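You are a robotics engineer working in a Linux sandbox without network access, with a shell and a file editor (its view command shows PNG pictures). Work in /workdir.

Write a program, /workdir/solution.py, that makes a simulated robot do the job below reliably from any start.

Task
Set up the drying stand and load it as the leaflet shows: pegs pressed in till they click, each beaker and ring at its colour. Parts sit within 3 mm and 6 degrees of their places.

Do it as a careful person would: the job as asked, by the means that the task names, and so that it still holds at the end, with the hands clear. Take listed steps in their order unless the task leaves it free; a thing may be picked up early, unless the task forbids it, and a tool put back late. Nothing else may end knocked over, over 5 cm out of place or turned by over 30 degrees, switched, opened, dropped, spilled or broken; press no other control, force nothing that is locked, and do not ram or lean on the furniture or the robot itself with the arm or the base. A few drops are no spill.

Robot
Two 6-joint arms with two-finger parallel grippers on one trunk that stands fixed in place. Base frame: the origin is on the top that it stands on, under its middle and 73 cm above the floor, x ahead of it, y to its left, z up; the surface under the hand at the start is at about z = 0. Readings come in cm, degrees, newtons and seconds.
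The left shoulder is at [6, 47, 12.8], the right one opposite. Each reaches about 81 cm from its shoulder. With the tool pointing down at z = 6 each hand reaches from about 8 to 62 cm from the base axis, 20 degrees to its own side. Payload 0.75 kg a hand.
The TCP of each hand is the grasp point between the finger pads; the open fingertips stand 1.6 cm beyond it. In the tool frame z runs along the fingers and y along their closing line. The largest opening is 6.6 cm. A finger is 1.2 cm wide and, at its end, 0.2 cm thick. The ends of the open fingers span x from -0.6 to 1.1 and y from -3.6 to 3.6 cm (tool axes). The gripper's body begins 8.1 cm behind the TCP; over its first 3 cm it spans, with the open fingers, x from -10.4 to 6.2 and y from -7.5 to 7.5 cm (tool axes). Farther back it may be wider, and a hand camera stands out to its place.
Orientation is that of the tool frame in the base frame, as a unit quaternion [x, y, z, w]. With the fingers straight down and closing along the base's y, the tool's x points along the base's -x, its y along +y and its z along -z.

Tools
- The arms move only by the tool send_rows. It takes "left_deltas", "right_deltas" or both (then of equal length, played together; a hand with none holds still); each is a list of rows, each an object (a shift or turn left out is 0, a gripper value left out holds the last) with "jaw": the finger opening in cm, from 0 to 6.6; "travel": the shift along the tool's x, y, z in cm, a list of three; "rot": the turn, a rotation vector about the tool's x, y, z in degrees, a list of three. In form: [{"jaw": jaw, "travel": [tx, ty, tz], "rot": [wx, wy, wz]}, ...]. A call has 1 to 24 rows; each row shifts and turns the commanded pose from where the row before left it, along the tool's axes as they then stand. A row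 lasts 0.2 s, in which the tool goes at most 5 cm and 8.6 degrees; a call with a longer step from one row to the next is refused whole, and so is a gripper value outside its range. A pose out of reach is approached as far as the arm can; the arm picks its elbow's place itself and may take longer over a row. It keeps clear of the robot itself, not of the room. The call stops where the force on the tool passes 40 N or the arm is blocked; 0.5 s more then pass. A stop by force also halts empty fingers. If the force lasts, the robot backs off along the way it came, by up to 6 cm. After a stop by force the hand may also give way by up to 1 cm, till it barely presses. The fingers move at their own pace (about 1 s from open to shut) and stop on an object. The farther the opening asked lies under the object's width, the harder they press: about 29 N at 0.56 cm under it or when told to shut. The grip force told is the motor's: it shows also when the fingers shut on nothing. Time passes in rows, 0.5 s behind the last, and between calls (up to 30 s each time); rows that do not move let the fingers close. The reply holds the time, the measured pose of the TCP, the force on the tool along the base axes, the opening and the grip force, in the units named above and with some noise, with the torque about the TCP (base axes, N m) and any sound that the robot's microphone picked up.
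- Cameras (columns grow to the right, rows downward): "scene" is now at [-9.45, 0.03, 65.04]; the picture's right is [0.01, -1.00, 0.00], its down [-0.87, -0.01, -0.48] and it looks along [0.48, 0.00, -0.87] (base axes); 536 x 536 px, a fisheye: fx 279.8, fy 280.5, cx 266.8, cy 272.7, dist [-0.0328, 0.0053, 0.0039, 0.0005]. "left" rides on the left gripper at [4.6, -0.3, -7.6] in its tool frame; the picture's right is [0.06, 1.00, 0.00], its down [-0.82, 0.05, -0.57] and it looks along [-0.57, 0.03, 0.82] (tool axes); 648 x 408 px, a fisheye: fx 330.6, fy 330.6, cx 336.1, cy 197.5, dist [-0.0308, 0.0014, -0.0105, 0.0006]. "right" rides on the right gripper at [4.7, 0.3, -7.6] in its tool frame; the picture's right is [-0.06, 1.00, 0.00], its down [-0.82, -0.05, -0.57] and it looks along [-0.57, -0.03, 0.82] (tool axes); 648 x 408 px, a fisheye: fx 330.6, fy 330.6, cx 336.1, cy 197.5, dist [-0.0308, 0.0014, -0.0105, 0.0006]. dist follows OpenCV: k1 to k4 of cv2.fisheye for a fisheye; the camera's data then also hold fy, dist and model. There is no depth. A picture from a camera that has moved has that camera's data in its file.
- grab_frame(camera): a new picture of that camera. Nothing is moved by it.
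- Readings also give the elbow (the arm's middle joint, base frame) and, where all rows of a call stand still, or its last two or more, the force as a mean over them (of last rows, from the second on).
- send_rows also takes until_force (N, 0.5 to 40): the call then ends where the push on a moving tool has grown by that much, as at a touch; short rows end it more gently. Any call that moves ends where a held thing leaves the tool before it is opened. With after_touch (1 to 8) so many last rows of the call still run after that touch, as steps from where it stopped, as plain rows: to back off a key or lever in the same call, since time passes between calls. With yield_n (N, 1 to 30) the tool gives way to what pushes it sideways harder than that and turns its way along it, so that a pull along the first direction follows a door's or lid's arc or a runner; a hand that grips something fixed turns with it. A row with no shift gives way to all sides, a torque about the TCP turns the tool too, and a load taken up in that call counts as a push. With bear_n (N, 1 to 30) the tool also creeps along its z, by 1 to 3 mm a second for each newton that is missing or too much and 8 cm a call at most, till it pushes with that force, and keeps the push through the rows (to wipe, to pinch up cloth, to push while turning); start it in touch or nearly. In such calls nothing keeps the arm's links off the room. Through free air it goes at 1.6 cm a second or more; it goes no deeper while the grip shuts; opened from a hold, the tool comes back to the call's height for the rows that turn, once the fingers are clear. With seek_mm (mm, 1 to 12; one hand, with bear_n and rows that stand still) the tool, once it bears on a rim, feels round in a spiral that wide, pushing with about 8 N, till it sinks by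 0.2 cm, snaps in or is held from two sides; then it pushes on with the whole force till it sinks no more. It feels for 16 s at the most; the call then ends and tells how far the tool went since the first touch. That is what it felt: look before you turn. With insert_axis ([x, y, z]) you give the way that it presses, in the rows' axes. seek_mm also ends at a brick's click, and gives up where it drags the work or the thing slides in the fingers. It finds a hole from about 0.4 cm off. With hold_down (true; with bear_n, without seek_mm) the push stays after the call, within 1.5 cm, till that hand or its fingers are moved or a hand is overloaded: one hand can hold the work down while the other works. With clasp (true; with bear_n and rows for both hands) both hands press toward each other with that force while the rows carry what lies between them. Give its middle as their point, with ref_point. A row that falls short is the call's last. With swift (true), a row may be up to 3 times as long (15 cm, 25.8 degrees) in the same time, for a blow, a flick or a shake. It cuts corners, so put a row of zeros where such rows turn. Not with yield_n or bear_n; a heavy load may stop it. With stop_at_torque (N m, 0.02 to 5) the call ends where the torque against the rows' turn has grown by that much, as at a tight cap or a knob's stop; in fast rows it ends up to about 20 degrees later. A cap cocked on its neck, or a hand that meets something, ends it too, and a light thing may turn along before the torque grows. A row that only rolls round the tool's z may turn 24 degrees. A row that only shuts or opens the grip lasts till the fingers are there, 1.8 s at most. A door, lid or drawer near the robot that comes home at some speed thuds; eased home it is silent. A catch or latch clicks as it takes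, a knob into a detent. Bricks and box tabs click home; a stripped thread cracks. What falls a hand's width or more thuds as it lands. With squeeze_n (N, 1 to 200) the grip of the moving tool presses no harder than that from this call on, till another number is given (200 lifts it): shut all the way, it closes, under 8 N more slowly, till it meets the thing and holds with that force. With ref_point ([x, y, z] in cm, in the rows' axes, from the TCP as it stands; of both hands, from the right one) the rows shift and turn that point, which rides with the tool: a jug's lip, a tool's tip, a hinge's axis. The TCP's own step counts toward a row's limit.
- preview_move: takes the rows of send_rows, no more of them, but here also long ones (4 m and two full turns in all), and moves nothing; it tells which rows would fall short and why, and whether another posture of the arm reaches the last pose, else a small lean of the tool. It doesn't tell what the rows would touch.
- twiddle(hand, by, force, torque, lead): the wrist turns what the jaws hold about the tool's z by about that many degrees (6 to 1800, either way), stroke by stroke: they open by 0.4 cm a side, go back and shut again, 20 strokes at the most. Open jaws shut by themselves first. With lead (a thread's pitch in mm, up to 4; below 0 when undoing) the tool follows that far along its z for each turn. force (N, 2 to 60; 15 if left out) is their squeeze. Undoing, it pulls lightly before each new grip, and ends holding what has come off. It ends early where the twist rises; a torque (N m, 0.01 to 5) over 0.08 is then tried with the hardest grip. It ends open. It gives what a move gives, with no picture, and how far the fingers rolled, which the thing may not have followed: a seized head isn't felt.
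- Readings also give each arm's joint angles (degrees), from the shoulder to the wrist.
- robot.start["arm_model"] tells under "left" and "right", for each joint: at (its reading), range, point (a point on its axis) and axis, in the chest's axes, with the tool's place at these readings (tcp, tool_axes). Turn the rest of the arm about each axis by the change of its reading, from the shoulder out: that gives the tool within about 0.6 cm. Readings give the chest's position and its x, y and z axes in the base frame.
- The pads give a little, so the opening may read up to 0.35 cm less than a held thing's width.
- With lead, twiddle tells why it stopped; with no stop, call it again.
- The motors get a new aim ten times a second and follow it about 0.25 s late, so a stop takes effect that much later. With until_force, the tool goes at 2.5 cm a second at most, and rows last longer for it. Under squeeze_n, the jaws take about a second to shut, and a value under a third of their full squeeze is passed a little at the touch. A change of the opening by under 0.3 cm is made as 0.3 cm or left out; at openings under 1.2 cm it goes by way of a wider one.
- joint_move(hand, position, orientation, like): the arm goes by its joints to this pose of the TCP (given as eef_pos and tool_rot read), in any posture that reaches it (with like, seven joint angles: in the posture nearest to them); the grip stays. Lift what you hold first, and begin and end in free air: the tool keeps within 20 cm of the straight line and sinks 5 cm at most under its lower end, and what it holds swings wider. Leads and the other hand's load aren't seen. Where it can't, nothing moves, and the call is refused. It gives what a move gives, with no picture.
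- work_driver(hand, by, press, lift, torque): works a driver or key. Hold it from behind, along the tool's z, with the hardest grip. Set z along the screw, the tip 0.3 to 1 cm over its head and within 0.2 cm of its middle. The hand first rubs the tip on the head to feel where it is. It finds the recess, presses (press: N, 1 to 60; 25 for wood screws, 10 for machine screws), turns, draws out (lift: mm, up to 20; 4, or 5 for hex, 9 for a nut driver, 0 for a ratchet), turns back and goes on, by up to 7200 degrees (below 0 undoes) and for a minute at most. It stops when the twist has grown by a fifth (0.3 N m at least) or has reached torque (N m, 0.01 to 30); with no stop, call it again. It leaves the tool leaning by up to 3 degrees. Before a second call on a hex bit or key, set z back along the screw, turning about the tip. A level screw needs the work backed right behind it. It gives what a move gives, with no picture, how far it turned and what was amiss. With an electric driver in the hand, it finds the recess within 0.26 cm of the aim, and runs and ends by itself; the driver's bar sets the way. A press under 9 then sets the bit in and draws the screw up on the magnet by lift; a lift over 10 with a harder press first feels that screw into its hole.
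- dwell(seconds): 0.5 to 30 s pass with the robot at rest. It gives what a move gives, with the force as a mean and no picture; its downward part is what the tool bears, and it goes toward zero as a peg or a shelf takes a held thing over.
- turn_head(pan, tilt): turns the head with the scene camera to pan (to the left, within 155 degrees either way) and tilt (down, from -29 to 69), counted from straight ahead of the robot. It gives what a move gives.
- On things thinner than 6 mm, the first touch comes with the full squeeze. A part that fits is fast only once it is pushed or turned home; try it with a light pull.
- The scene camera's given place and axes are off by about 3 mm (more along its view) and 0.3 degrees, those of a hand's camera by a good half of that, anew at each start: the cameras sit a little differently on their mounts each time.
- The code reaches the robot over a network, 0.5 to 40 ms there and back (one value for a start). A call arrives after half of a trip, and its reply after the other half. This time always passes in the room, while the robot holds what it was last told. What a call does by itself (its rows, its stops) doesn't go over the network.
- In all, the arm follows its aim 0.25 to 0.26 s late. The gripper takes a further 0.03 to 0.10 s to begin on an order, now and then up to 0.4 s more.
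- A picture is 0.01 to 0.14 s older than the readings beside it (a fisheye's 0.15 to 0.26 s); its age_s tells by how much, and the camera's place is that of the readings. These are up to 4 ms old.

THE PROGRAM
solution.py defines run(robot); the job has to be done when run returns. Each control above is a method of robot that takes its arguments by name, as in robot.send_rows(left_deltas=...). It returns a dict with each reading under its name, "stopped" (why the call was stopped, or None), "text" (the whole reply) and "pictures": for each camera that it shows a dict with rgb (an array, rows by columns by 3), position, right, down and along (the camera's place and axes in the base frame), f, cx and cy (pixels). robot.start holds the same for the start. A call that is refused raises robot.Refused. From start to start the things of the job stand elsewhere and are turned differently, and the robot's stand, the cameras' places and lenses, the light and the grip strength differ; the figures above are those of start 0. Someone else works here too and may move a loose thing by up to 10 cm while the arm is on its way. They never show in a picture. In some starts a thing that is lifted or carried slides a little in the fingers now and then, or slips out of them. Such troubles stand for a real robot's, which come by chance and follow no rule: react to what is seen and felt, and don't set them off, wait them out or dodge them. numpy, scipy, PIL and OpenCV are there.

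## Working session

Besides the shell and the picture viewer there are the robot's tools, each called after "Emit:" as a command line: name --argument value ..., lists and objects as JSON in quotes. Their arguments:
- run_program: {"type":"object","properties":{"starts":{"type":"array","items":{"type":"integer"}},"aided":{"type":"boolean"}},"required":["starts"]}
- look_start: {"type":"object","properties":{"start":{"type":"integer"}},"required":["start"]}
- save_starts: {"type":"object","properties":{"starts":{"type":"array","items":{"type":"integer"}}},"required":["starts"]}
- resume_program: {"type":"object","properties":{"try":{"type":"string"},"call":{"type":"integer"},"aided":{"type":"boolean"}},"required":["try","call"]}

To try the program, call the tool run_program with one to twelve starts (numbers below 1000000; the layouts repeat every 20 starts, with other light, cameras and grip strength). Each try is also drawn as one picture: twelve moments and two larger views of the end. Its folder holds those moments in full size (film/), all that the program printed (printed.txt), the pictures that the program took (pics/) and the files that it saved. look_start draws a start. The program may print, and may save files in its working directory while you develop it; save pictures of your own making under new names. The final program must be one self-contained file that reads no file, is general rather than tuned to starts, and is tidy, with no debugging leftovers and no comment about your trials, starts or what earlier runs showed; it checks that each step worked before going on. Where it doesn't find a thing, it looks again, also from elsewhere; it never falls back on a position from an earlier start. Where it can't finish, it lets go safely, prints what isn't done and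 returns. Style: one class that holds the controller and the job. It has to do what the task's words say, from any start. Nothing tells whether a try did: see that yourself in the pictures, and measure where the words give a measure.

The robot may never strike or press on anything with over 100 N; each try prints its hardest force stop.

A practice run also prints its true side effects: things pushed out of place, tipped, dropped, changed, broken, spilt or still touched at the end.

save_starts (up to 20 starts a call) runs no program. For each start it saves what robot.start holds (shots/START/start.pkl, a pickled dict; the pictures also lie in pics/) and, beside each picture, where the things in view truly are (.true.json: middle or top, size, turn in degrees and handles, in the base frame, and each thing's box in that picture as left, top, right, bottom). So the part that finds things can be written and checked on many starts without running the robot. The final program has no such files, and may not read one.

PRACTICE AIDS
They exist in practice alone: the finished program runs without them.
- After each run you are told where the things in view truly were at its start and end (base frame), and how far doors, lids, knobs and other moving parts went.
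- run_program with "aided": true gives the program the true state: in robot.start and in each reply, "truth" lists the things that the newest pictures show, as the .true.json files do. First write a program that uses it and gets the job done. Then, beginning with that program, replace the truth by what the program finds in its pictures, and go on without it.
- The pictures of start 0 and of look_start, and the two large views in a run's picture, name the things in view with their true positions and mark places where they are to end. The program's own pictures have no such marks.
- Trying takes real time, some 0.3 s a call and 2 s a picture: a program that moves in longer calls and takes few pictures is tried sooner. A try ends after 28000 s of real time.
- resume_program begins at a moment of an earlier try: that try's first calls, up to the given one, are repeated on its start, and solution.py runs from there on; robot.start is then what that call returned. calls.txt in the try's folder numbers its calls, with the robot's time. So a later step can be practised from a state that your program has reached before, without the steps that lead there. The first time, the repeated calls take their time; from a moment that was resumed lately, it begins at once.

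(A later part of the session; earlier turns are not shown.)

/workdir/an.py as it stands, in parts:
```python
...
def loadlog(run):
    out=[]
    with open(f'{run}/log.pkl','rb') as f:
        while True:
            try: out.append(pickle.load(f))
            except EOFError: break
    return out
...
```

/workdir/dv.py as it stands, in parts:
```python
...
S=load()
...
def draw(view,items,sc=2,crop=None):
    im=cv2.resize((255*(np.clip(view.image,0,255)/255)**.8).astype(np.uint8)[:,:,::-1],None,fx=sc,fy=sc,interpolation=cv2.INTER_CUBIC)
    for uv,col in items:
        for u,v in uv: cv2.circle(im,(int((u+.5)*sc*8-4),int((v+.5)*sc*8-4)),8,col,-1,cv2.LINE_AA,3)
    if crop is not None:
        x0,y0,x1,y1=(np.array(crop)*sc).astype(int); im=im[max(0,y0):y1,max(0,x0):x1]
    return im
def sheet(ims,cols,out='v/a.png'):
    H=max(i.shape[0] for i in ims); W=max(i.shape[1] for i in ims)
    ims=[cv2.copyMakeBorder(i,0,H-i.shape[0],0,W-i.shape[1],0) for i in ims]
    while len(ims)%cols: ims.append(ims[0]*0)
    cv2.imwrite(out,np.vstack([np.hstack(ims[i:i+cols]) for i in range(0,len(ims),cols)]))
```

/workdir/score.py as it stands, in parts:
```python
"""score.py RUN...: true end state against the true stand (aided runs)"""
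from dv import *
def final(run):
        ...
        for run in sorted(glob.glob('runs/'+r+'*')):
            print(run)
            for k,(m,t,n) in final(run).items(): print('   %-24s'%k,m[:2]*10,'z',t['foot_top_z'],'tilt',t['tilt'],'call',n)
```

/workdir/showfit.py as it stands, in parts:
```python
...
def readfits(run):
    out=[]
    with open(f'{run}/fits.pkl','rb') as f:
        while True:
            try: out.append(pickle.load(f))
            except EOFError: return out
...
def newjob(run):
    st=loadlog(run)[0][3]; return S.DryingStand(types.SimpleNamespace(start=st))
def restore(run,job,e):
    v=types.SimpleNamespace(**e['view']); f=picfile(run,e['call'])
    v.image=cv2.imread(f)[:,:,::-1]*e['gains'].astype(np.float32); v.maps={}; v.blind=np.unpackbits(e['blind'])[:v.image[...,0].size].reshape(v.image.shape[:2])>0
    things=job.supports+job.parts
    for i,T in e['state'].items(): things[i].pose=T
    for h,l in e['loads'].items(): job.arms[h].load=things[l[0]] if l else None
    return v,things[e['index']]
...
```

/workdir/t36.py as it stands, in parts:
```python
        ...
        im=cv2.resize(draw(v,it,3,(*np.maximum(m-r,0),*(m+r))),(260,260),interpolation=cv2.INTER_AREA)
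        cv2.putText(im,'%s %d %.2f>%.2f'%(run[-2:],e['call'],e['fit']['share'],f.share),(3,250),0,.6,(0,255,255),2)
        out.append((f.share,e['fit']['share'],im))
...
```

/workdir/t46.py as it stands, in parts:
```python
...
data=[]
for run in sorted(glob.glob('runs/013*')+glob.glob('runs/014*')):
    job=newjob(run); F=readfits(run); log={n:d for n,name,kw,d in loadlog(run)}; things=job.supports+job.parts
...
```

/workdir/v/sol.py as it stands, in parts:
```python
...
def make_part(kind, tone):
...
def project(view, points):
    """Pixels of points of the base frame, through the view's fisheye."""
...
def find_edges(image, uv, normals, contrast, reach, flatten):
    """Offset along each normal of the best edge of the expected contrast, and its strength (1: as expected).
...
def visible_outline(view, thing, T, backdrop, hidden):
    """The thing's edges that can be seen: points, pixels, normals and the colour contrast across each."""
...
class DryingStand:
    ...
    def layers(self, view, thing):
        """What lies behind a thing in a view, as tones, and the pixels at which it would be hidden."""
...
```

Emit:
run_program --starts '[40,32,34,35,37,38,39,50]' --aided true

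```text
start 40: the program ran to its end; ended at 544 s after 503 calls; force stops 0; side effects: none; picture: runs/018_start40/film.png
truly, at the start (base frame, cm): stone drying stand base middle [26.1, -1.3, 2.7], turned 148.0 degrees; pink beaker middle [37.1, 19.0, 4.6], turned -90.0 degrees; pink beaker ring middle [28.8, 26.7, 1.5], turned -90.0 degrees; yellow beaker middle [37.2, 34.2, 4.6], turned -90.0 degrees; yellow beaker ring middle [28.7, 19.5, 1.5], turned -90.0 degrees; blue beaker middle [37.2, 26.6, 4.6], turned -90.0 degrees; blue beaker ring middle [28.8, 33.9, 1.5], turned -90.0 degrees; small green brush middle [25.6, -28.2, 6.8], turned -90.0 degrees; long drying peg middle [38.6, -21.6, 4.8], turned -90.0 degrees; short drying peg middle [32.6, -21.7, 3.6], turned -90.0 degrees; long drying peg middle [38.6, -28.1, 4.8], turned -90.0 degrees; short drying peg middle [32.6, -28.2, 3.6], turned -90.0 degrees; long drying peg middle [38.6, -34.6, 4.8], turned -90.0 degrees; short drying peg middle [32.6, -34.7, 3.6], turned -90.0 degrees; white beaker tray middle [33.0, 26.6, 0.7], turned -90.0 degrees; teal peg tray middle [32.6, -28.2, 1.7], turned -90.0 degrees
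truly, at the end (base frame, cm): stone drying stand base middle [26.1, -1.3, 2.7], turned 148.0 degrees; pink beaker middle [33.0, -9.7, 5.9], turned -82.0 degrees; pink beaker ring middle [36.8, -3.8, 2.8], turned -123.0 degrees; yellow beaker middle [26.6, -5.3, 5.9], turned -122.0 degrees; yellow beaker ring middle [30.4, 0.4, 2.8], turned -112.0 degrees; blue beaker middle [20.3, -1.3, 5.9], turned -118.0 degrees; blue beaker ring middle [24.0, 4.6, 2.8], turned -132.0 degrees; small green brush middle [16.6, 4.7, 8.1], turned 10.0 degrees; short drying peg middle [24.0, 4.5, 3.7], turned -58.0 degrees; short drying peg middle [36.8, -3.6, 3.7], turned -62.0 degrees; short drying peg middle [30.4, 0.5, 3.7], turned -34.0 degrees; teal peg tray middle [32.2, -28.4, 1.7], turned -89.0 degrees; white beaker tray middle [33.0, 26.6, 0.7], turned -90.0 degrees; yellow t-shirt middle [38.3, 53.5, 1.1], its own corners (two of the hem, then the upper outer ends) [[49.3, 56.3, 1.3], [49.2, 48.7, 0.8], [41.3, 46.9, 0.9], [41.3, 59.8, 1.1]], the middle of its top edge [49.5, 54.0, 0.9], 28% lying open
The drying stand is set up and loaded.
The try took 811 s, cpu 26 s

start 32: the program ran to its end; ended at 639 s after 581 calls; force stops 0; side effects: none; picture: runs/018_start32/film.png
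truly, at the start (base frame, cm): stone drying stand base middle [27.6, 0.9, 2.7], turned -159.0 degrees; pink beaker middle [37.5, 20.6, 4.6], turned -90.0 degrees; pink beaker ring middle [29.1, 28.2, 1.5], turned -90.0 degrees; yellow beaker middle [37.6, 35.8, 4.6], turned -90.0 degrees; yellow beaker ring middle [29.1, 21.0, 1.5], turned -90.0 degrees; blue beaker middle [37.5, 28.2, 4.6], turned -90.0 degrees; blue beaker ring middle [29.2, 35.4, 1.5], turned -90.0 degrees; small green brush middle [26.2, -26.9, 6.8], turned -90.0 degrees; long drying peg middle [39.3, -20.4, 4.8], turned -90.0 degrees; short drying peg middle [33.3, -20.4, 3.6], turned -90.0 degrees; long drying peg middle [39.2, -26.9, 4.8], turned -90.0 degrees; short drying peg middle [33.2, -26.9, 3.6], turned -90.0 degrees; long drying peg middle [39.2, -33.4, 4.8], turned -90.0 degrees; short drying peg middle [33.2, -33.4, 3.6], turned -90.0 degrees; teal peg tray middle [33.2, -26.9, 1.7], turned -90.0 degrees; white beaker tray middle [33.3, 28.2, 0.7], turned -90.0 degrees
truly, at the end (base frame, cm): stone drying stand base middle [27.6, 0.9, 2.7], turned -159.0 degrees; pink beaker middle [38.2, 1.6, 5.9], turned -79.0 degrees; pink beaker ring middle [35.9, 8.0, 2.8], turned -89.0 degrees; yellow beaker middle [31.1, -1.1, 5.9], turned -109.0 degrees; yellow beaker ring middle [28.7, 5.4, 2.8], turned -70.0 degrees; blue beaker middle [24.1, -3.8, 5.9], turned -109.0 degrees; blue beaker ring middle [21.6, 2.7, 2.8], turned -99.0 degrees; small green brush middle [17.1, -3.1, 8.1], turned 69.0 degrees; short drying peg middle [28.7, 5.4, 3.7], turned -36.0 degrees; short drying peg middle [21.6, 2.7, 3.7], turned -63.0 degrees; short drying peg middle [35.8, 8.1, 3.7], turned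 -95.0 degrees; white beaker tray middle [33.3, 28.2, 0.7], turned -90.0 degrees; teal peg tray middle [32.6, -27.3, 1.7], turned -90.0 degrees; yellow t-shirt middle [38.3, 53.5, 1.1], its own corners (two of the hem, then the upper outer ends) [[49.3, 56.3, 1.3], [49.2, 48.7, 0.8], [41.3, 46.9, 0.9], [41.3, 59.8, 1.1]], the middle of its top edge [49.5, 54.0, 0.9], 28% lying open
Setback: the long peg did not go into its place
Setback: the long peg did not go into its place
The drying stand is set up and loaded.
The try took 969 s, cpu 36 s

start 34: the program ran to its end; ended at 610 s after 543 calls; force stops 0; side effects: none; picture: runs/018_start34/film.png
truly, at the start (base frame, cm): stone drying stand base middle [26.1, 2.3, 2.7], turned 30.0 degrees; pink beaker middle [37.2, 21.9, 4.6], turned -90.0 degrees; pink beaker ring middle [28.8, 29.5, 1.5], turned -90.0 degrees; yellow beaker middle [37.2, 37.1, 4.6], turned -90.0 degrees; yellow beaker ring middle [28.8, 22.3, 1.5], turned -90.0 degrees; blue beaker middle [37.2, 29.5, 4.6], turned -90.0 degrees; blue beaker ring middle [28.8, 36.7, 1.5], turned -90.0 degrees; small green brush middle [26.1, -28.4, 6.8], turned -93.0 degrees; long drying peg middle [39.4, -22.6, 4.8], turned -93.0 degrees; short drying peg middle [33.4, -22.3, 3.6], turned -93.0 degrees; long drying peg middle [39.0, -29.1, 4.8], turned -93.0 degrees; short drying peg middle [33.1, -28.7, 3.6], turned -93.0 degrees; long drying peg middle [38.7, -35.6, 4.8], turned -93.0 degrees; short drying peg middle [32.7, -35.2, 3.6], turned -93.0 degrees; white beaker tray middle [33.0, 29.5, 0.7], turned -90.0 degrees; teal peg tray middle [33.1, -28.7, 1.7], turned -93.0 degrees
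truly, at the end (base frame, cm): stone drying stand base middle [26.1, 2.3, 2.7], turned 30.0 degrees; pink beaker middle [15.6, 0.1, 5.9], turned -122.0 degrees; pink beaker ring middle [19.1, -6.1, 2.8], turned -130.0 degrees; yellow beaker middle [22.2, 3.9, 5.9], turned -162.0 degrees; yellow beaker ring middle [25.7, -2.2, 2.8], turned -47.0 degrees; blue beaker middle [29.0, 7.7, 5.9], turned -161.0 degrees; blue beaker ring middle [32.4, 1.5, 2.8], turned -96.0 degrees; small green brush middle [36.0, 7.9, 8.1], turned 90.0 degrees; short drying peg middle [32.4, 1.5, 3.7], turned -68.0 degrees; short drying peg middle [25.7, -2.3, 3.7], turned -61.0 degrees; short drying peg middle [19.1, -6.0, 3.7], turned -33.0 degrees; white beaker tray middle [33.0, 29.5, 0.7], turned -90.0 degrees; teal peg tray middle [32.5, -29.0, 1.7], turned -93.0 degrees; yellow t-shirt middle [38.3, 53.5, 1.1], its own corners (two of the hem, then the upper outer ends) [[49.3, 56.3, 1.3], [49.2, 48.7, 0.8], [41.3, 46.9, 0.9], [41.3, 59.8, 1.1]], the middle of its top edge [49.5, 54.0, 0.9], 28% lying open
Setback: the short peg did not go into its place
Setback: the stand could not be made out
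The drying stand is set up and loaded.
The try took 921 s, cpu 35 s

start 35: the program ran to its end; ended at 843 s after 820 calls; force stops 0; side effects: none; picture: runs/018_start35/film.png
truly, at the start (base frame, cm): stone drying stand base middle [33.0, -0.4, 2.7], turned -156.0 degrees; pink beaker middle [39.0, 20.5, 4.6], turned -86.0 degrees; pink beaker ring middle [30.1, 27.5, 1.5], turned -86.0 degrees; yellow beaker middle [38.0, 35.7, 4.6], turned -86.0 degrees; yellow beaker ring middle [30.6, 20.3, 1.5], turned -86.0 degrees; blue beaker middle [38.5, 28.1, 4.6], turned -86.0 degrees; blue beaker ring middle [29.6, 34.7, 1.5], turned -86.0 degrees; small green brush middle [25.9, -27.2, 6.8], turned -90.0 degrees; long drying peg middle [38.9, -20.8, 4.8], turned -90.0 degrees; short drying peg middle [32.9, -20.8, 3.6], turned -90.0 degrees; long drying peg middle [38.9, -27.3, 4.8], turned -90.0 degrees; short drying peg middle [32.9, -27.3, 3.6], turned -90.0 degrees; long drying peg middle [38.8, -33.8, 4.8], turned -90.0 degrees; short drying peg middle [32.8, -33.8, 3.6], turned -90.0 degrees; teal peg tray middle [32.9, -27.3, 1.7], turned -90.0 degrees; white beaker tray middle [34.3, 27.8, 0.7], turned -86.0 degrees
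truly, at the end (base frame, cm): stone drying stand base middle [32.6, -0.5, 2.7], turned -154.0 degrees; pink beaker middle [43.2, 1.0, 5.9], turned -130.0 degrees; pink beaker ring middle [40.1, 7.4, 2.8], turned -49.0 degrees; yellow beaker middle [36.2, -2.2, 5.9], turned -161.0 degrees; yellow beaker ring middle [33.3, 3.9, 2.8], turned -60.0 degrees; blue beaker middle [29.5, -5.5, 5.9], turned -101.0 degrees; blue beaker ring middle [26.5, 1.0, 2.8], turned -120.0 degrees; small green brush middle [22.4, -5.4, 8.1], turned 62.0 degrees; short drying peg middle [40.1, 7.4, 3.7], turned 61.0 degrees; short drying peg middle [26.5, 0.7, 3.7], turned -68.0 degrees; short drying peg middle [33.3, 4.1, 3.7], turned -15.0 degrees; teal peg tray middle [32.2, -27.7, 1.7], turned -90.0 degrees; white beaker tray middle [34.3, 27.8, 0.7], turned -86.0 degrees; yellow t-shirt middle [38.3, 53.5, 1.1], its own corners (two of the hem, then the upper outer ends) [[49.3, 56.3, 1.3], [49.2, 48.7, 0.8], [41.3, 46.9, 0.9], [41.3, 59.8, 1.1]], the middle of its top edge [49.5, 54.0, 0.9], 28% lying open
Setback: the short peg did not go into its place
Setback: the short peg did not go into its place
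Setback: the short peg did not go into its place
Setback: the short peg did not go into its place
Setback: the short peg did not go into its place
Setback: the short peg did not go into its place
Setback: the pink ring was not where it had been
Setback: the brush did not go into its place
Setback: the brush did not go into its place
The drying stand is set up and loaded.
The try took 1396 s, cpu 43 s

start 37: the program ran to its end; ended at 574 s after 504 calls; force stops 0; side effects: none; picture: runs/018_start37/film.png
truly, at the start (base frame, cm): stone drying stand base middle [29.3, 3.2, 2.7], turned -27.0 degrees; pink beaker middle [37.2, 21.9, 4.6], turned -90.0 degrees; pink beaker ring middle [28.8, 29.5, 1.5], turned -90.0 degrees; yellow beaker middle [37.2, 37.1, 4.6], turned -90.0 degrees; yellow beaker ring middle [28.8, 22.3, 1.5], turned -90.0 degrees; blue beaker middle [37.2, 29.5, 4.6], turned -90.0 degrees; blue beaker ring middle [28.8, 36.7, 1.5], turned -90.0 degrees; small green brush middle [26.9, -26.9, 6.8], turned -89.0 degrees; long drying peg middle [39.8, -20.2, 4.8], turned -89.0 degrees; short drying peg middle [33.8, -20.3, 3.6], turned -89.0 degrees; long drying peg middle [39.9, -26.7, 4.8], turned -89.0 degrees; short drying peg middle [33.9, -26.8, 3.6], turned -89.0 degrees; long drying peg middle [40.0, -33.2, 4.8], turned -89.0 degrees; short drying peg middle [34.0, -33.3, 3.6], turned -89.0 degrees; white beaker tray middle [33.0, 29.5, 0.7], turned -90.0 degrees; teal peg tray middle [33.9, -26.8, 1.7], turned -89.0 degrees
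truly, at the end (base frame, cm): stone drying stand base middle [29.3, 3.2, 2.7], turned -27.0 degrees; pink beaker middle [21.5, 10.6, 5.9], turned -116.0 degrees; pink beaker ring middle [18.4, 4.2, 2.8], turned -26.0 degrees; yellow beaker middle [28.4, 7.1, 5.9], turned -137.0 degrees; yellow beaker ring middle [25.1, 1.0, 2.8], turned -5.0 degrees; blue beaker middle [35.1, 3.9, 5.9], turned -105.0 degrees; blue beaker ring middle [32.1, -2.5, 2.8], turned -26.0 degrees; small green brush middle [39.4, -1.8, 8.1], turned 145.0 degrees; short drying peg middle [18.4, 4.3, 3.7], turned -54.0 degrees; short drying peg middle [32.0, -2.5, 3.7], turned -68.0 degrees; short drying peg middle [25.2, 0.9, 3.7], turned -29.0 degrees; white beaker tray middle [33.0, 29.5, 0.7], turned -90.0 degrees; teal peg tray middle [33.4, -27.1, 1.7], turned -89.0 degrees; yellow t-shirt middle [38.3, 53.5, 1.1], its own corners (two of the hem, then the upper outer ends) [[49.3, 56.3, 1.3], [49.2, 48.7, 0.8], [41.3, 46.9, 0.9], [41.3, 59.8, 1.1]], the middle of its top edge [49.5, 54.0, 0.9], 28% lying open
The drying stand is set up and loaded.
The try took 869 s, cpu 26 s

start 38: the program ran to its end; ended at 578 s after 524 calls; force stops 0; side effects: none; picture: runs/018_start38/film.png
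truly, at the start (base frame, cm): stone drying stand base middle [27.7, 0.0, 2.7], turned -30.0 degrees; pink beaker middle [37.5, 19.7, 4.6], turned -90.0 degrees; pink beaker ring middle [29.1, 27.2, 1.5], turned -90.0 degrees; yellow beaker middle [37.4, 34.9, 4.6], turned -90.0 degrees; yellow beaker ring middle [29.1, 20.0, 1.5], turned -90.0 degrees; blue beaker middle [37.5, 27.3, 4.6], turned -90.0 degrees; blue beaker ring middle [29.0, 34.4, 1.5], turned -90.0 degrees; small green brush middle [25.4, -26.9, 6.8], turned -98.0 degrees; long drying peg middle [39.2, -22.4, 4.8], turned -98.0 degrees; short drying peg middle [33.3, -21.5, 3.6], turned -98.0 degrees; long drying peg middle [38.3, -28.8, 4.8], turned -98.0 degrees; short drying peg middle [32.4, -27.9, 3.6], turned -98.0 degrees; long drying peg middle [37.4, -35.2, 4.8], turned -98.0 degrees; short drying peg middle [31.4, -34.4, 3.6], turned -98.0 degrees; white beaker tray middle [33.3, 27.2, 0.7], turned -90.0 degrees; teal peg tray middle [32.4, -27.9, 1.7], turned -98.0 degrees
truly, at the end (base frame, cm): stone drying stand base middle [27.7, 0.0, 2.7], turned -30.0 degrees; pink beaker middle [20.4, 7.9, 5.9], turned -117.0 degrees; pink beaker ring middle [17.0, 1.7, 2.8], turned -28.0 degrees; yellow beaker middle [27.1, 4.1, 5.9], turned -140.0 degrees; yellow beaker ring middle [23.6, -2.0, 2.8], turned -8.0 degrees; blue beaker middle [33.6, 0.3, 5.9], turned -108.0 degrees; blue beaker ring middle [30.2, -5.7, 2.8], turned -30.0 degrees; small green brush middle [37.6, -5.6, 8.1], turned 51.0 degrees; short drying peg middle [17.0, 1.7, 3.7], turned -65.0 degrees; short drying peg middle [30.2, -5.8, 3.7], turned -73.0 degrees; short drying peg middle [23.6, -2.0, 3.7], turned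 -43.0 degrees; teal peg tray middle [31.7, -28.6, 1.7], turned -99.0 degrees; white beaker tray middle [33.3, 27.2, 0.7], turned -90.0 degrees; yellow t-shirt middle [38.3, 53.5, 1.1], its own corners (two of the hem, then the upper outer ends) [[49.3, 56.3, 1.3], [49.2, 48.7, 0.8], [41.3, 46.9, 0.9], [41.3, 59.8, 1.1]], the middle of its top edge [49.5, 54.0, 0.9], 28% lying open
The drying stand is set up and loaded.
The try took 888 s, cpu 29 s

start 39: the program ran to its end; ended at 625 s after 555 calls; force stops 0; side effects: none; picture: runs/018_start39/film.png
truly, at the start (base frame, cm): stone drying stand base middle [33.8, -1.1, 2.7], turned 24.0 degrees; pink beaker middle [38.4, 20.7, 4.6], turned -94.0 degrees; pink beaker ring middle [30.5, 28.8, 1.5], turned -94.0 degrees; yellow beaker middle [39.3, 35.9, 4.6], turned -94.0 degrees; yellow beaker ring middle [30.1, 21.6, 1.5], turned -94.0 degrees; blue beaker middle [38.9, 28.3, 4.6], turned -94.0 degrees; blue beaker ring middle [30.9, 36.0, 1.5], turned -94.0 degrees; small green brush middle [27.0, -28.5, 6.8], turned -90.0 degrees; long drying peg middle [40.0, -22.0, 4.8], turned -90.0 degrees; short drying peg middle [34.0, -22.0, 3.6], turned -90.0 degrees; long drying peg middle [40.0, -28.5, 4.8], turned -90.0 degrees; short drying peg middle [34.0, -28.5, 3.6], turned -90.0 degrees; long drying peg middle [40.0, -35.0, 4.8], turned -90.0 degrees; short drying peg middle [34.0, -35.0, 3.6], turned -90.0 degrees; white beaker tray middle [34.7, 28.6, 0.7], turned -94.0 degrees; teal peg tray middle [34.0, -28.5, 1.7], turned -90.0 degrees
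truly, at the end (base frame, cm): stone drying stand base middle [33.8, -1.1, 2.7], turned 24.0 degrees; pink beaker middle [23.1, -2.3, 5.9], turned -120.0 degrees; pink beaker ring middle [26.0, -8.7, 2.8], turned -139.0 degrees; yellow beaker middle [30.1, 0.7, 5.9], turned -160.0 degrees; yellow beaker ring middle [32.9, -5.6, 2.8], turned -100.0 degrees; blue beaker middle [37.0, 3.8, 5.9], turned -160.0 degrees; blue beaker ring middle [39.9, -2.6, 2.8], turned -90.0 degrees; small green brush middle [44.1, 3.5, 8.1], turned 81.0 degrees; short drying peg middle [39.9, -2.6, 3.7], turned -51.0 degrees; short drying peg middle [26.0, -8.8, 3.7], turned -56.0 degrees; short drying peg middle [32.9, -5.7, 3.7], turned -49.0 degrees; teal peg tray middle [33.3, -29.0, 1.7], turned -90.0 degrees; white beaker tray middle [34.7, 28.6, 0.7], turned -94.0 degrees; yellow t-shirt middle [38.3, 53.5, 1.1], its own corners (two of the hem, then the upper outer ends) [[49.3, 56.3, 1.3], [49.2, 48.7, 0.8], [41.3, 46.9, 0.9], [41.3, 59.8, 1.1]], the middle of its top edge [49.5, 54.0, 0.9], 28% lying open
The drying stand is set up and loaded.
The try took 898 s, cpu 33 s

start 50: the program ran to its end; ended at 729 s after 636 calls; force stops 0; side effects: none; picture: runs/018_start50/film.png
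truly, at the start (base frame, cm): stone drying stand base middle [38.0, 0.5, 2.7], turned 85.0 degrees; pink beaker middle [37.1, 22.5, 4.6], turned -93.0 degrees; pink beaker ring middle [29.1, 30.6, 1.5], turned -93.0 degrees; yellow beaker middle [38.0, 37.7, 4.6], turned -93.0 degrees; yellow beaker ring middle [28.7, 23.4, 1.5], turned -93.0 degrees; blue beaker middle [37.5, 30.1, 4.6], turned -93.0 degrees; blue beaker ring middle [29.6, 37.8, 1.5], turned -93.0 degrees; small green brush middle [27.0, -28.5, 6.8], turned -90.0 degrees; long drying peg middle [40.0, -22.0, 4.8], turned -90.0 degrees; short drying peg middle [34.0, -22.0, 3.6], turned -90.0 degrees; long drying peg middle [40.0, -28.5, 4.8], turned -90.0 degrees; short drying peg middle [34.0, -28.5, 3.6], turned -90.0 degrees; long drying peg middle [40.0, -35.0, 4.8], turned -90.0 degrees; short drying peg middle [34.0, -35.0, 3.6], turned -90.0 degrees; white beaker tray middle [33.3, 30.3, 0.7], turned -93.0 degrees; teal peg tray middle [34.0, -28.5, 1.7], turned -90.0 degrees
truly, at the end (base frame, cm): stone drying stand base middle [38.0, 0.5, 2.7], turned 85.0 degrees; pink beaker middle [34.0, -9.4, 5.9], turned 102.0 degrees; pink beaker ring middle [41.0, -9.8, 2.8], turned -58.0 degrees; yellow beaker middle [34.6, -1.8, 5.9], turned -107.0 degrees; yellow beaker ring middle [41.6, -2.4, 2.8], turned -47.0 degrees; blue beaker middle [35.2, 5.8, 5.9], turned -117.0 degrees; blue beaker ring middle [42.2, 5.2, 2.8], turned -78.0 degrees; small green brush middle [26.5, -28.7, 6.8], turned -90.0 degrees; short drying peg middle [42.2, 5.2, 3.7], turned 147.0 degrees; short drying peg middle [41.0, -10.0, 3.7], turned -86.0 degrees; white beaker tray middle [33.3, 30.3, 0.7],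 turned -93.0 degrees; teal peg tray middle [33.5, -28.7, 1.7], turned -90.0 degrees; yellow t-shirt middle [38.3, 53.5, 1.1], its own corners (two of the hem, then the upper outer ends) [[49.3, 56.3, 1.3], [49.2, 48.7, 0.8], [41.3, 46.9, 0.9], [41.3, 59.8, 1.1]], the middle of its top edge [49.5, 54.0, 0.9], 28% lying open
Setback: the short peg did not go into its place
Setback: no hand can take the brush as it lies
Setback: no hand can take the brush as it lies
Setback: no hand can take the brush as it lies
Setback: no hand can take the brush as it lies
Setback: no hand can take the brush as it lies
Setback: no hand can take the brush as it lies
Setback: no hand can take the brush as it lies
Setback: no hand can take the brush as it lies
Setback: no hand can take the brush as it lies
Setback: no hand can take the brush as it lies
Setback: no hand can take the brush as it lies
Setback: no hand can take the brush as it lies
Setback: no hand can take the brush as it lies
Setback: no hand can take the brush as it lies
Giving up: the brush could not be brought to its place
Not in its place: brush
The try took 1043 s, cpu 63 s
```

```bash
cd /workdir && python3 - <<'E'
s=open('score.py').read()
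s=s.replace("""            print(run)
            for k,(m,t,n) in final(run).items(): print('   %-24s'%k,m[:2]*10,'z',t['foot_top_z'],'tilt',t['tilt'],'call',n)""",
"""            F=final(run); foot=lambda k:.9 if 'peg' in k else 2.0
            bad=[(k,np.round(m[:2]*10,1).tolist(),t['foot_top_z'],t['tilt']) for k,(m,t,n) in F.items() if np.hypot(*m[:2])>.2 or abs(t['foot_top_z'][0]-foot(k))>.11 or t['tilt']>2]
            print(run,len(F),'worst %.1f mm'%max(np.hypot(*m[:2])*10 for m,t,n in F.values()),bad)""")
open('score.py','w').write(s)
E
python3 score.py 018; grep -n -E "PICK|Setback|PLACED" runs/018_start35/dbg.txt | cut -c1-110 | sed -n 7,45p; cat t18.py
```

```text
runs/018_start32 13 worst 1.7 mm []
runs/018_start34 13 worst 2.1 mm [('blue beaker', [2.1, 0.3], [2.0, 9.8], 0)]
runs/018_start35 13 worst 2.8 mm [('blue beaker ring', [-1.7, -2.2], [2.0, 3.6], 0)]
runs/018_start37 13 worst 2.6 mm [('pink beaker ring', [0.3, -2.6], [2.0, 3.6], 0)]
runs/018_start38 13 worst 1.2 mm []
runs/018_start39 13 worst 1.1 mm []
runs/018_start40 13 worst 3.2 mm [('pink beaker', [-1.0, 2.7], [2.0, 9.8], 0), ('pink beaker ring', [-2.0, 2.5], [2.0, 3.6], 0)]
runs/018_start50 13 worst 423.4 mm [('pink beaker ring', [2.0, -0.9], [2.0, 3.6], 0), ('small green brush', [-413.9, 89.1], [0.7, 12.9], 0)]
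215:PICK short peg right 30 2.6
260:Setback: the short peg did not go into its place
294:Setback: the short peg did not go into its place
337:Setback: the short peg did not go into its place
394:   PLACED short peg True True [ 0.74 -0.    0.39] lean 0.1
396:PICK short peg right 10 1.1
428:Setback: the short peg did not go into its place
472:   PLACED short peg True True [0.41 0.31 0.76] lean 0.2
474:PICK short peg right 0 0.2
508:Setback: the short peg did not go into its place
544:Setback: the short peg did not go into its place
569:   PLACED short peg True True [0.33 0.15 0.95] lean 0.2
578:PICK blue beaker left 20 0.9
622:   PLACED blue beaker True False [-0.01  0.94 -0.13] lean 0.4
624:PICK yellow beaker left 20 1.2
668:   PLACED yellow beaker True False [ 1.05 -0.55  0.55] lean 0.3
670:PICK pink beaker left 30 1.8
710:   PLACED pink beaker True False [-0.05  0.24  0.35] lean 0.6
717:PICK blue ring left 10 0.1
753:   PLACED blue ring True False [-1.34 -1.13  0.24] lean 0.2
755:PICK yellow ring left 10 0.3
800:   PLACED yellow ring True False [ 0.12  1.38 -0.04] lean 1.6
802:PICK pink ring left 10 0.2
809:Setback: the pink ring was not where it had been
811:PICK pink ring left 10 0.4
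848:   PLACED pink ring True False [ 0.74 -0.91  1.65] lean 2.4
852:PICK brush right 30 4.8
925:   PLACED brush True False [-0.41 -0.15  3.9 ] lean 5.8
927:PICK brush left 35 5.2
974:Setback: the brush did not go into its place
1011:Setback: the brush did not go into its place
1057:   PLACED brush None False [-0.96 -3.08  0.26] lean 0.7
from dv import *
import fake
def setup(i):
    r=fake.Fake(i); job=S.DryingStand(r)
    import io,contextlib
    with contextlib.redirect_stdout(io.StringIO()): job.survey()
    k=0
    for kind,places in S.STEPS:
        for c,(x,y) in places.items():
            p=job.parts[k]; k+=1; p.place=S.pose((x,y,2))
    return job
if __name__=='__main__':
    for i in map(int,sys.argv[1:]):
        job=setup(i); b=job.parts[-1]
        for p in job.parts[:-1]: p.pose=job.seat(p)
        g=b.grasp; tilts=np.array([30,35,40,45,50,55,60,70,80])
        holds=np.linalg.inv(S.pose(g.height*S.UP)@S.leaning(tilts)@S.pose(-S.PAD-g.depth*S.UP))
        print(i,'brush',b.pose[:2,3],'cup',job.seat(b)[:2,3],'stand',job.stand.pose[:2,3],'%.0f'%np.degrees(S.heading(job.stand.pose)))
        for h in S.HANDS: print('   ',h,'take',job.stances(h,b,b.pose,holds)[1],'put',job.stances(h,b,job.seat(b),holds)[1])
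```

```bash
cd /workdir && grep -B32 -m3 "short peg did not go" runs/018_start35/dbg.txt | cut -c1-130 | tail -78
```

```text
   creep 5.5 [-0.39 -1.23  0.  ] [7.5, 13.8, 5.1] 1.1
   creep 5.6 [-0.36 -1.14  0.  ] [9.4, 14.3, 4.9] 1.5
   creep 5.5 [-0.44 -1.24  0.  ] [9.0, 14.7, 5.9] 2.1
   creep 5.2 [-0.55 -1.05  0.  ] [9.8, 16.1, 5.4] 2.5
   creep 5.2 [-0.56 -0.99  0.  ] [10.0, 16.0, 6.5] 3.1
   creep 5.5 [-0.19 -0.51  0.  ] [8.8, 14.9, 6.4] 3.7
   creep 5.6 [-0.2  -0.52  0.  ] [2.8, 4.1, 9.9] 5.0
   creep 5.6 [-0.2  -0.43  0.  ] [3.6, 7.2, 12.2] 6.3
   creep 5.6 [-0.24 -0.56  0.  ] [3.8, 6.5, 13.1] 7.7
Setback: the short peg did not go into its place
--
   (state 194 )
   glide [1.18 1.26 2.08] [5.8, 11.0, -2.9]
[196 right]
   hold short peg 0.65 43 [ 0.08  0.21  0.33  0.12 -0.43 -0.  ] 1.05
[198 right]
   hold short peg 0.55 36 [ 1.4   0.24 -0.87 -0.36  1.06  0.  ] 1.05
   sight stand 0.82 160 [-0.4  -0.43 -0.02  0.05 -0.15  0.04]
   glide [-1.31  0.71 -0.82] [2.5, 2.9, 3.8]
   creep 7.3 [-1.3   0.77  0.  ] [2.5, 2.9, 3.8] 0.0
   creep 5.0 [-1.35  1.21  0.  ] [2.7, 5.0, 2.8] 0.0
   creep 4.3 [-1.13  1.12  0.  ] [-4.0, -6.9, 1.4] 0.0
   creep 4.2 [ 0.09 -0.05  0.  ] [-2.0, -3.4, 3.3] 0.0
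   creep 2.2 [ 0.43 -1.66  0.  ] [1.1, 2.5, 3.5] 0.0
   creep 0.3 [ 0.1  -1.17  0.  ] [1.2, 1.7, 4.0] 0.0
[205 right]
   hold short peg 0.78 53 [-1.26 -0.25  0.42  0.57 -0.5  -0.  ] 1.05
   sight stand 0.80 211 [-0.23  1.08 -0.41  0.05 -0.01  0.09]
   creep 11.6 [ 1.2  -0.94  0.  ] [1.2, 1.7, 4.0] 0.0
   creep 9.5 [-0.1   0.75  0.  ] [1.6, 4.1, 3.7] 0.0
   creep 6.8 [-0.14  1.09  0.  ] [-2.2, -5.3, 2.7] 0.0
   creep 6.7 [-0.51  0.13  0.  ] [-1.0, -0.3, 4.9] 0.7
   creep 6.4 [-1.07 -1.04  0.  ] [0.4, -0.2, 5.9] 2.1
   creep 6.4 [-1.13 -1.05  0.  ] [2.8, 4.5, 6.8] 2.5
   creep 6.4 [-1.19 -1.03  0.  ] [6.2, 10.8, 10.4] 2.9
   creep 6.4 [-1.2  -1.06  0.  ] [5.5, 9.5, 9.9] 3.3
   creep 6.4 [-1.24 -1.05  0.  ] [7.7, 12.5, 8.9] 3.7
   creep 6.3 [-1.28 -0.99  0.  ] [7.9, 13.8, 9.9] 4.0
   creep 6.3 [-1.46 -1.06  0.  ] [10.5, 13.8, 9.5] 4.4
   creep 6.4 [-1.37 -1.04  0.  ] [9.0, 14.1, 9.4] 4.8
   creep 6.2 [-0.72  0.07  0.  ] [8.1, 14.2, 11.2] 5.2
   creep 6.2 [-0.74  0.23  0.  ] [8.1, 11.9, 12.4] 6.3
   creep 6.2 [-0.65  0.21  0.  ] [6.1, 10.1, 14.3] 7.4
Setback: the short peg did not go into its place
--
   creep 9.7 [ 0.53 -0.74  0.  ] [-1.0, -3.5, 1.8] 0.0
   creep 6.4 [1.31 0.7  0.  ] [1.8, 3.7, 3.9] 0.0
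   creep 3.2 [1.59 0.97 0.  ] [-5.6, -6.4, 1.7] 0.0
   creep 0.4 [0.25 1.19 0.  ] [-9.5, -15.7, -0.1] 0.0
[231 right]
   hold short peg 0.76 53 [-2.17  0.39  1.01 -0.26 -1.65  0.  ] 1.05
   sight stand 0.83 214 [-0.68  0.54 -0.01 -0.07  0.05  0.09]
   creep 11.8 [2.27 2.34 0.  ] [-9.5, -15.7, -0.1] 0.0
   creep 10.6 [0.23 0.76 0.  ] [-11.2, -15.8, -0.6] 0.0
   creep 9.5 [0.28 1.34 0.  ] [-7.6, -11.7, 0.5] 0.0
   creep 6.6 [-0.05  0.81  0.  ] [-9.2, -15.8, -0.4] 0.0
   creep 5.9 [-0.5  -0.01  0.  ] [-5.6, -9.2, 1.1] 0.0
   creep 5.9 [-1.03 -0.96  0.  ] [-5.4, -7.8, 4.0] 0.0
   creep 5.9 [-1.25 -1.49  0.  ] [-1.4, -2.8, 3.9] 0.0
   creep 5.7 [-1.4  -2.03  0.  ] [6.6, 11.6, 8.4] 0.4
   creep 5.8 [-1.43 -1.98  0.  ] [7.0, 12.4, 8.7] 0.8
   creep 5.8 [-1.41 -2.06  0.  ] [9.1, 15.3, 8.0] 1.2
   creep 5.8 [-0.64 -0.77  0.  ] [9.3, 15.8, 8.1] 1.6
   creep 5.8 [-0.58 -0.62  0.  ] [9.8, 14.3, 9.2] 2.4
   creep 5.8 [-0.58 -0.51  0.  ] [7.0, 12.9, 10.9] 3.3
   creep 5.5 [-0.73 -0.49  0.  ] [6.2, 10.7, 13.4] 4.4
   creep 5.6 [-0.84 -0.52  0.  ] [5.9, 9.0, 13.1] 0.9
   creep 5.6 [-0.8  -0.51  0.  ] [4.0, 6.4, 15.6] 1.7
   creep 5.5 [-0.81 -0.55  0.  ] [4.2, 7.4, 15.6] 2.5
   creep 5.5 [-0.84 -0.52  0.  ] [3.0, 5.9, 16.4] 3.3
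   creep 5.5 [-0.93 -0.54  0.  ] [2.6, 6.7, 16.8] 4.1
   creep 5.5 [-1.03 -0.97  0.  ] [2.4, 5.0, 20.2] 4.8
   creep 5.5 [-1.11 -0.92  0.  ] [3.6, 6.4, 18.7] 5.2
   creep 5.5 [-1.09 -1.    0.  ] [3.9, 6.4, 19.2] 5.6
   creep 5.7 [-1.05 -0.88  0.  ] [4.6, 6.6, 18.7] 6.0
   creep 5.6 [-1.06 -0.77  0.  ] [6.2, 10.7, 18.0] 6.4
   creep 5.7 [-1.05 -0.72  0.  ] [6.7, 10.9, 19.5] 6.8
Setback: the short peg did not go into its place
```

```bash
cd /workdir && SC=1.3 COLS=2 python3 showfit.py 018_start35 196 198 205 231; sed -n 852,1065p runs/018_start35/dbg.txt | awk '!/creep/ || (++k%4==0)' | cut -c1-140 | head -90
```

```text
PICK brush right 30 4.8
[641 right]
   sight brush 1.00 29 [-0.05 -0.1  -0.05 -0.09 -0.07 -0.  ]
   glide [-1.99 -1.99 -3.68] [5.0, 9.9, -1.9]
   creep 10.2 [-0.39  0.3  -0.17] [5.3, 7.8, -1.3] 0.0
   creep 2.2 [-0.14  0.29 -0.16] [3.4, 6.1, 1.1] 0.0
   gripped 1.19 32.6
   (state 651 )
   glide [0.56 2.62 0.05] [-0.1, 0.0, -6.7]
[653 right]
   hold brush 1.00 65 [ 0.1   1.22  0.08  0.33 -0.01 -0.  ] 1.19
[656 right]
   hold brush 0.86 50 [-0.06 -0.1  -0.06  0.13  0.34 -0.  ] 1.19
   sight stand 0.91 73 [ 0.08  0.35 -0.05  0.01  0.03  0.16]
   glide [-1.41 -1.49 -2.34] [0.6, 1.4, 5.4]
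   creep 6.1 [ 0.27 -0.48  0.  ] [2.7, 3.3, 4.5] 0.6
[662 right]
   hold brush 0.98 42 [ 1.78  0.15 -0.6   0.02  0.29 -0.  ] 1.19
   sight stand 0.98 82 [ 0.06 -0.04 -0.62  0.08  0.11 -0.03]
   creep 12.0 [ 0.16 -0.4   0.  ] [0.8, 4.4, 4.3] 0.6
   creep 4.1 [-0.39 -1.32  0.  ] [1.6, 4.0, 5.7] 1.2
   creep 0.2 [-0.52 -0.59  0.  ] [2.6, 4.6, 5.4] 2.3
   creep 21.7 [-0.6  -0.51  0.  ] [2.5, 5.1, 2.3] 0.0
   creep 17.9 [-0.48 -0.72  0.  ] [2.2, 2.8, 4.8] 2.5
   creep 12.1 [-0.76 -0.67  0.  ] [2.6, 4.8, 5.4] 1.3
   creep 5.8 [-0.91 -1.09  0.  ] [2.5, -0.2, 12.2] 1.6
   creep 5.0 [-1.82 -2.31  0.  ] [5.0, 10.9, 12.1] 1.8
   creep 4.9 [-1.09 -1.11  0.  ] [11.5, 21.6, 11.8] 4.1
   creep 4.6 [-0.39 -1.1   0.  ] [10.1, 22.0, 14.4] 7.4
   before read [-0.4  -1.23  5.8 ] lean [4.25 3.51] e [ 0.02  0.03  0.01 -0.2   0.    0.25] [-1.2, -3.4, -4.5]
   glide [ 0.11 -1.8  -4.86] [3.4, 10.0, -2.7]
[704 right]
   sight stand 0.94 44 [ 1.74 -1.2  -0.1  -0.03  0.09  1.08]
   sight brush 0.85 22 [-0.88 -0.82 -1.82  0.07 -0.13 -0.  ]
   PLACED brush True False [-0.41 -0.15  3.9 ] lean 5.8
   (state 704 )
PICK brush left 35 5.2
[707 left]
   sight brush 1.00 28 [ 0.88  1.4  -3.32  1.64  2.61  0.  ]
   glide [-0.5   1.13  2.14] [-3.3, 9.9, 0.3]
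   creep -0.4 [-0.05 -0.1   0.05] [-3.0, 9.0, 0.8] 0.0
   gripped 1.15 32.6
   (state 712 )
   glide [-0.55 -0.06  2.91] [-0.2, -1.7, -7.9]
[714 left]
   hold brush 0.92 57 [-2.56 -1.59  0.21  0.31 -0.35  0.  ] 1.15
[716 left]
   hold brush 0.87 53 [ -6.91  -6.37 -11.53  -8.36   8.94   0.04] 1.15
   sight stand 0.97 30 [ 2.45  0.32  0.16  0.01 -0.08  0.65]
   glide [ 1.13 -1.39  0.02] [-3.1, 12.7, -2.2]
   creep 2.5 [0.53 0.02 0.  ] [-3.7, 7.6, 0.4] 0.0
[724 left]
   hold brush 0.97 32 [ 0.87  0.2  -0.   -0.35  0.3  -0.  ] 1.15
   sight stand 1.00 44 [-0.5  -2.24  0.18 -0.02 -0.    0.2 ]
   creep 11.2 [-0.38  1.9   0.  ] [1.5, -4.0, 2.6] 0.0
   creep 3.0 [0.37 0.28 0.  ] [1.0, -3.9, 3.3] 0.0
   creep 24.9 [-1.18  3.13  0.  ] [0.5, -0.8, 3.5] 0.0
   creep 19.5 [-0.95  1.48  0.  ] [3.3, -9.7, 7.2] 1.1
   creep 19.6 [-0.63  0.73  0.  ] [6.3, -13.4, 6.4] 3.1
Setback: the brush did not go into its place
   (state 745 )
   (state 745 )
   glide [ 0.   -0.04  2.83] [1.0, -2.4, -5.9]
[747 left]
   hold brush 1.00 50 [-0.48 -0.85  0.61 -0.31  0.22 -0.  ] 1.15
[749 left]
   hold brush 1.00 50 [-0.36  0.22  0.36 -0.17  0.36 -0.  ] 1.15
   sight stand 1.00 38 [ 0.14  1.03  1.04  0.01 -0.02 -0.05]
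   glide [-0.86  1.24 -2.65] [-0.3, -0.1, 4.2]
   creep 9.1 [-1.15  1.66  0.  ] [-0.3, -0.1, 4.2] 0.0
   creep 1.5 [-0.13  0.19  0.  ] [0.4, -1.0, 3.2] 0.0
[755 left]
   hold brush 0.97 34 [ 0.6   0.1   0.   -0.11  0.02 -0.  ] 1.15
   sight stand 0.98 46 [-0.16 -0.29  0.07 -0.01 -0.01  0.01]
   creep 5.4 [0.05 0.21 0.  ] [0.7, -1.5, 3.4] 0.0
   creep 19.1 [-0.02  0.23  0.  ] [3.1, -9.9, 3.6] 0.0
   creep 19.1 [-0.68  2.39  0.  ] [4.0, -13.9, 6.7] 1.6
   creep 19.5 [-0.36  0.84  0.  ] [5.2, -13.6, 8.7] 3.9
Setback: the brush did not go into its place
   (state 775 )
   (state 775 )
   glide [0.76 0.29 3.65] [0.7, -2.4, -5.7]
[777 left]
   hold brush 1.00 44 [-0.   -0.2   0.09  0.12 -0.4  -0.  ] 1.15
[779 left]
   hold brush 1.00 50 [-1.08 -0.62  0.73 -0.11  0.36 -0.  ] 1.15
   sight stand 0.95 35 [ 0.26  0.49  0.14  0.01 -0.02  0.16]
   glide [-1.55  0.76 -1.7 ] [0.2, -1.1, 4.6]
   creep 8.2 [-1.6   0.97  0.  ] [0.2, -1.1, 4.6] 0.0
[784 left]
```

View /workdir/v/a.png

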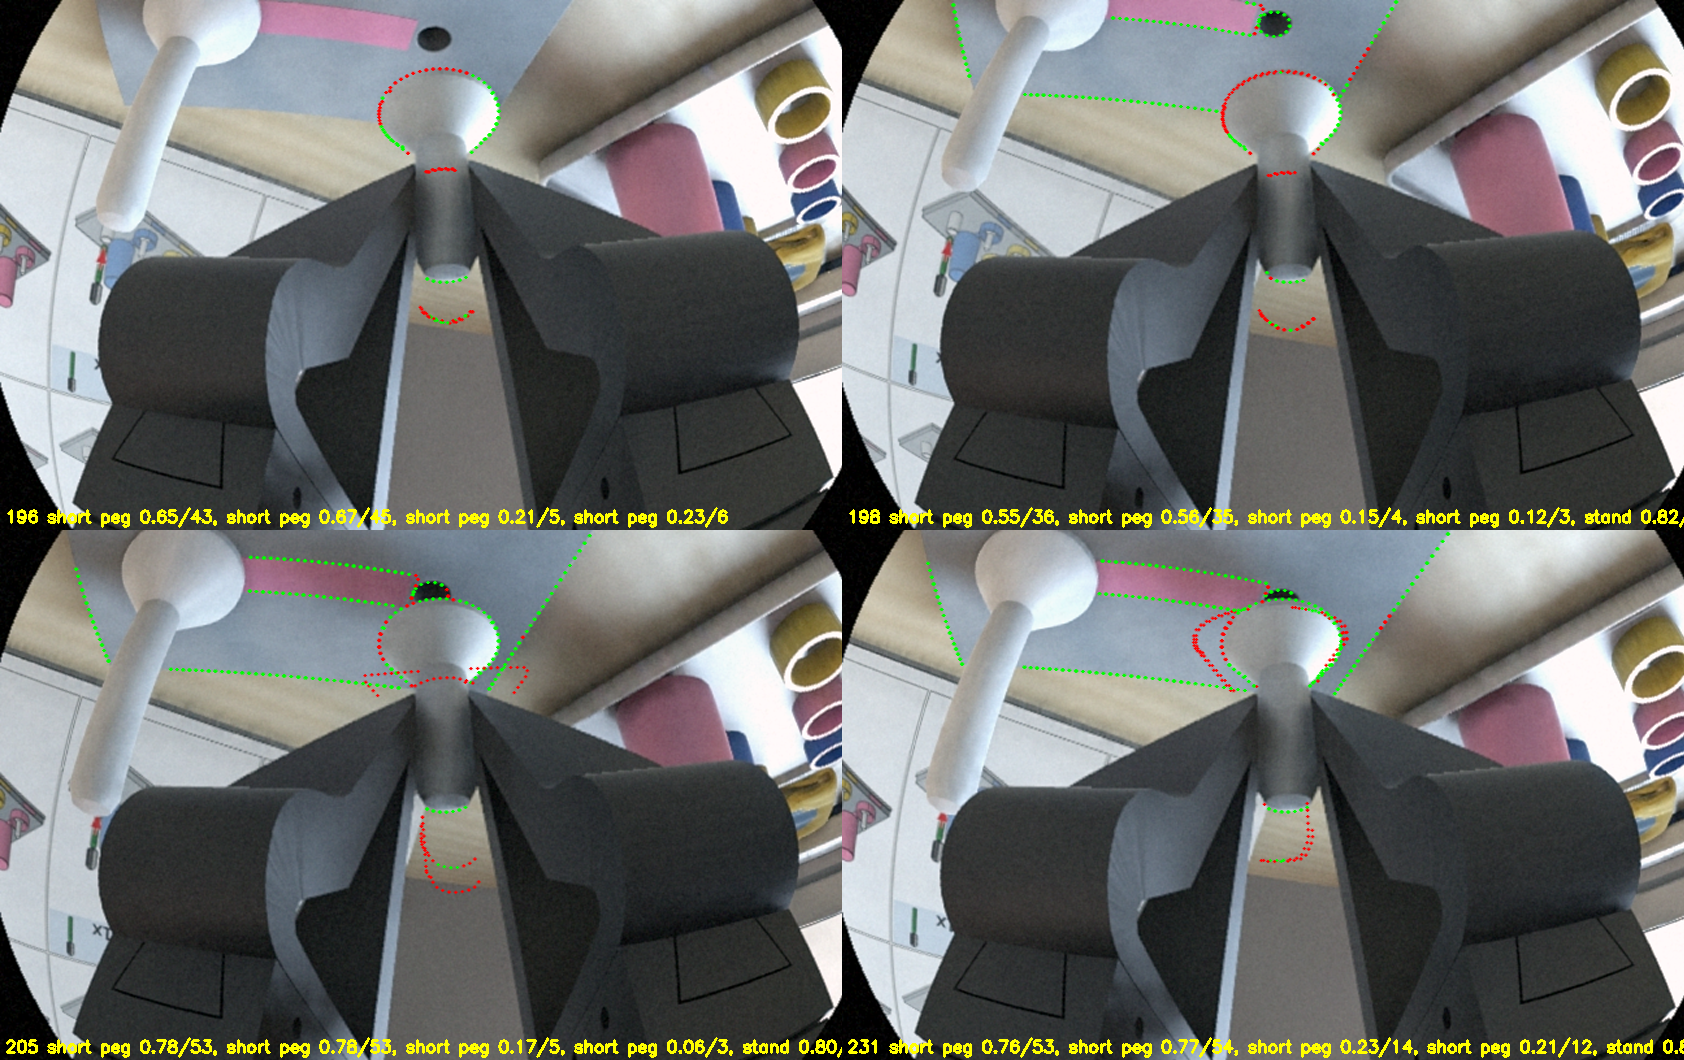

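```bash
cd /workdir && cat > t48.py <<'E'
"""collects held-peg views with true places (stand frame fitted on clicked pegs)"""
from showfit import *
data=[]
for run in sorted(glob.glob('runs/014*')+glob.glob('runs/018*')):
    job=newjob(run); F=readfits(run); log={n:d for n,name,kw,d in loadlog(run)}; things=job.supports+job.parts; seen=set(); k=0
    for e in F:
        th=things[e['index']]; held=any(l==[e['index']] for l in e['loads'].values())
        if 'peg' not in th.kind or th.decks or not held or e['fit']['pose'] is None or e['call'] in seen: continue
        seen.add(e['call']); v,thing=restore(run,job,e); back,hid=job.layers(v,thing); near=np.linalg.norm((thing.pose-e['state'][2])[:2,3])<14
        x0=int(v.centre[0])-130; sl=np.s_[:300,x0:x0+260]
        w=types.SimpleNamespace(pose=v.pose,focal=v.focal,dist=v.dist,centre=v.centre-[x0,0],image=v.image[sl].astype(np.float16),tool=v.tool)
        data.append(dict(run=run[5:],call=e['call'],part=e['index'],kind=th.kind,v=w,back=back[sl].copy(),hid=hid[sl].copy(),start=thing.pose,fit=e['fit']['pose'],share=e['fit']['share'],near=near))
pickle.dump(data,open('v/pegs.pkl','wb')); print(len(data))
sh=np.array([d['share'] for d in data]); nr=np.array([d['near'] for d in data])
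print(np.percentile(sh[nr],[2,10,25,50]),np.percentile(sh[~nr],[2,10,25,50]))
ims=[]
for d in sorted(data,key=lambda d:d['share'])[:40:4]:
    v=d['v']; v.image=v.image.astype(np.float32); th=S.make_part(d['kind'],'white')
    p,uv,n,c=S.visible_outline(v,th,d['fit'],d['back'],d['hid']); o,s=S.find_edges(v.image,uv,n,c,2,0); g=(abs(o)<1.5)&(s>.15)
    m=S.project(v,d['fit'][None,:3,3])[0]; im=draw(v,[(uv[g]+n[g]*5,(0,255,0)),(uv[~g]+n[~g]*5,(0,0,255))],2.2,(m[0]-75,m[1]-55,m[0]+75,m[1]+55))
    cv2.putText(im,'%s %d %.2f'%(d['run'],d['call'],d['share']),(3,14),0,.5,(0,0,0),1); ims.append(im)
sheet(ims,5)
E
python3 t48.py
```

```text
322
[0.48 0.57 0.76 0.88] [0.81 0.89 0.91 0.95]
```

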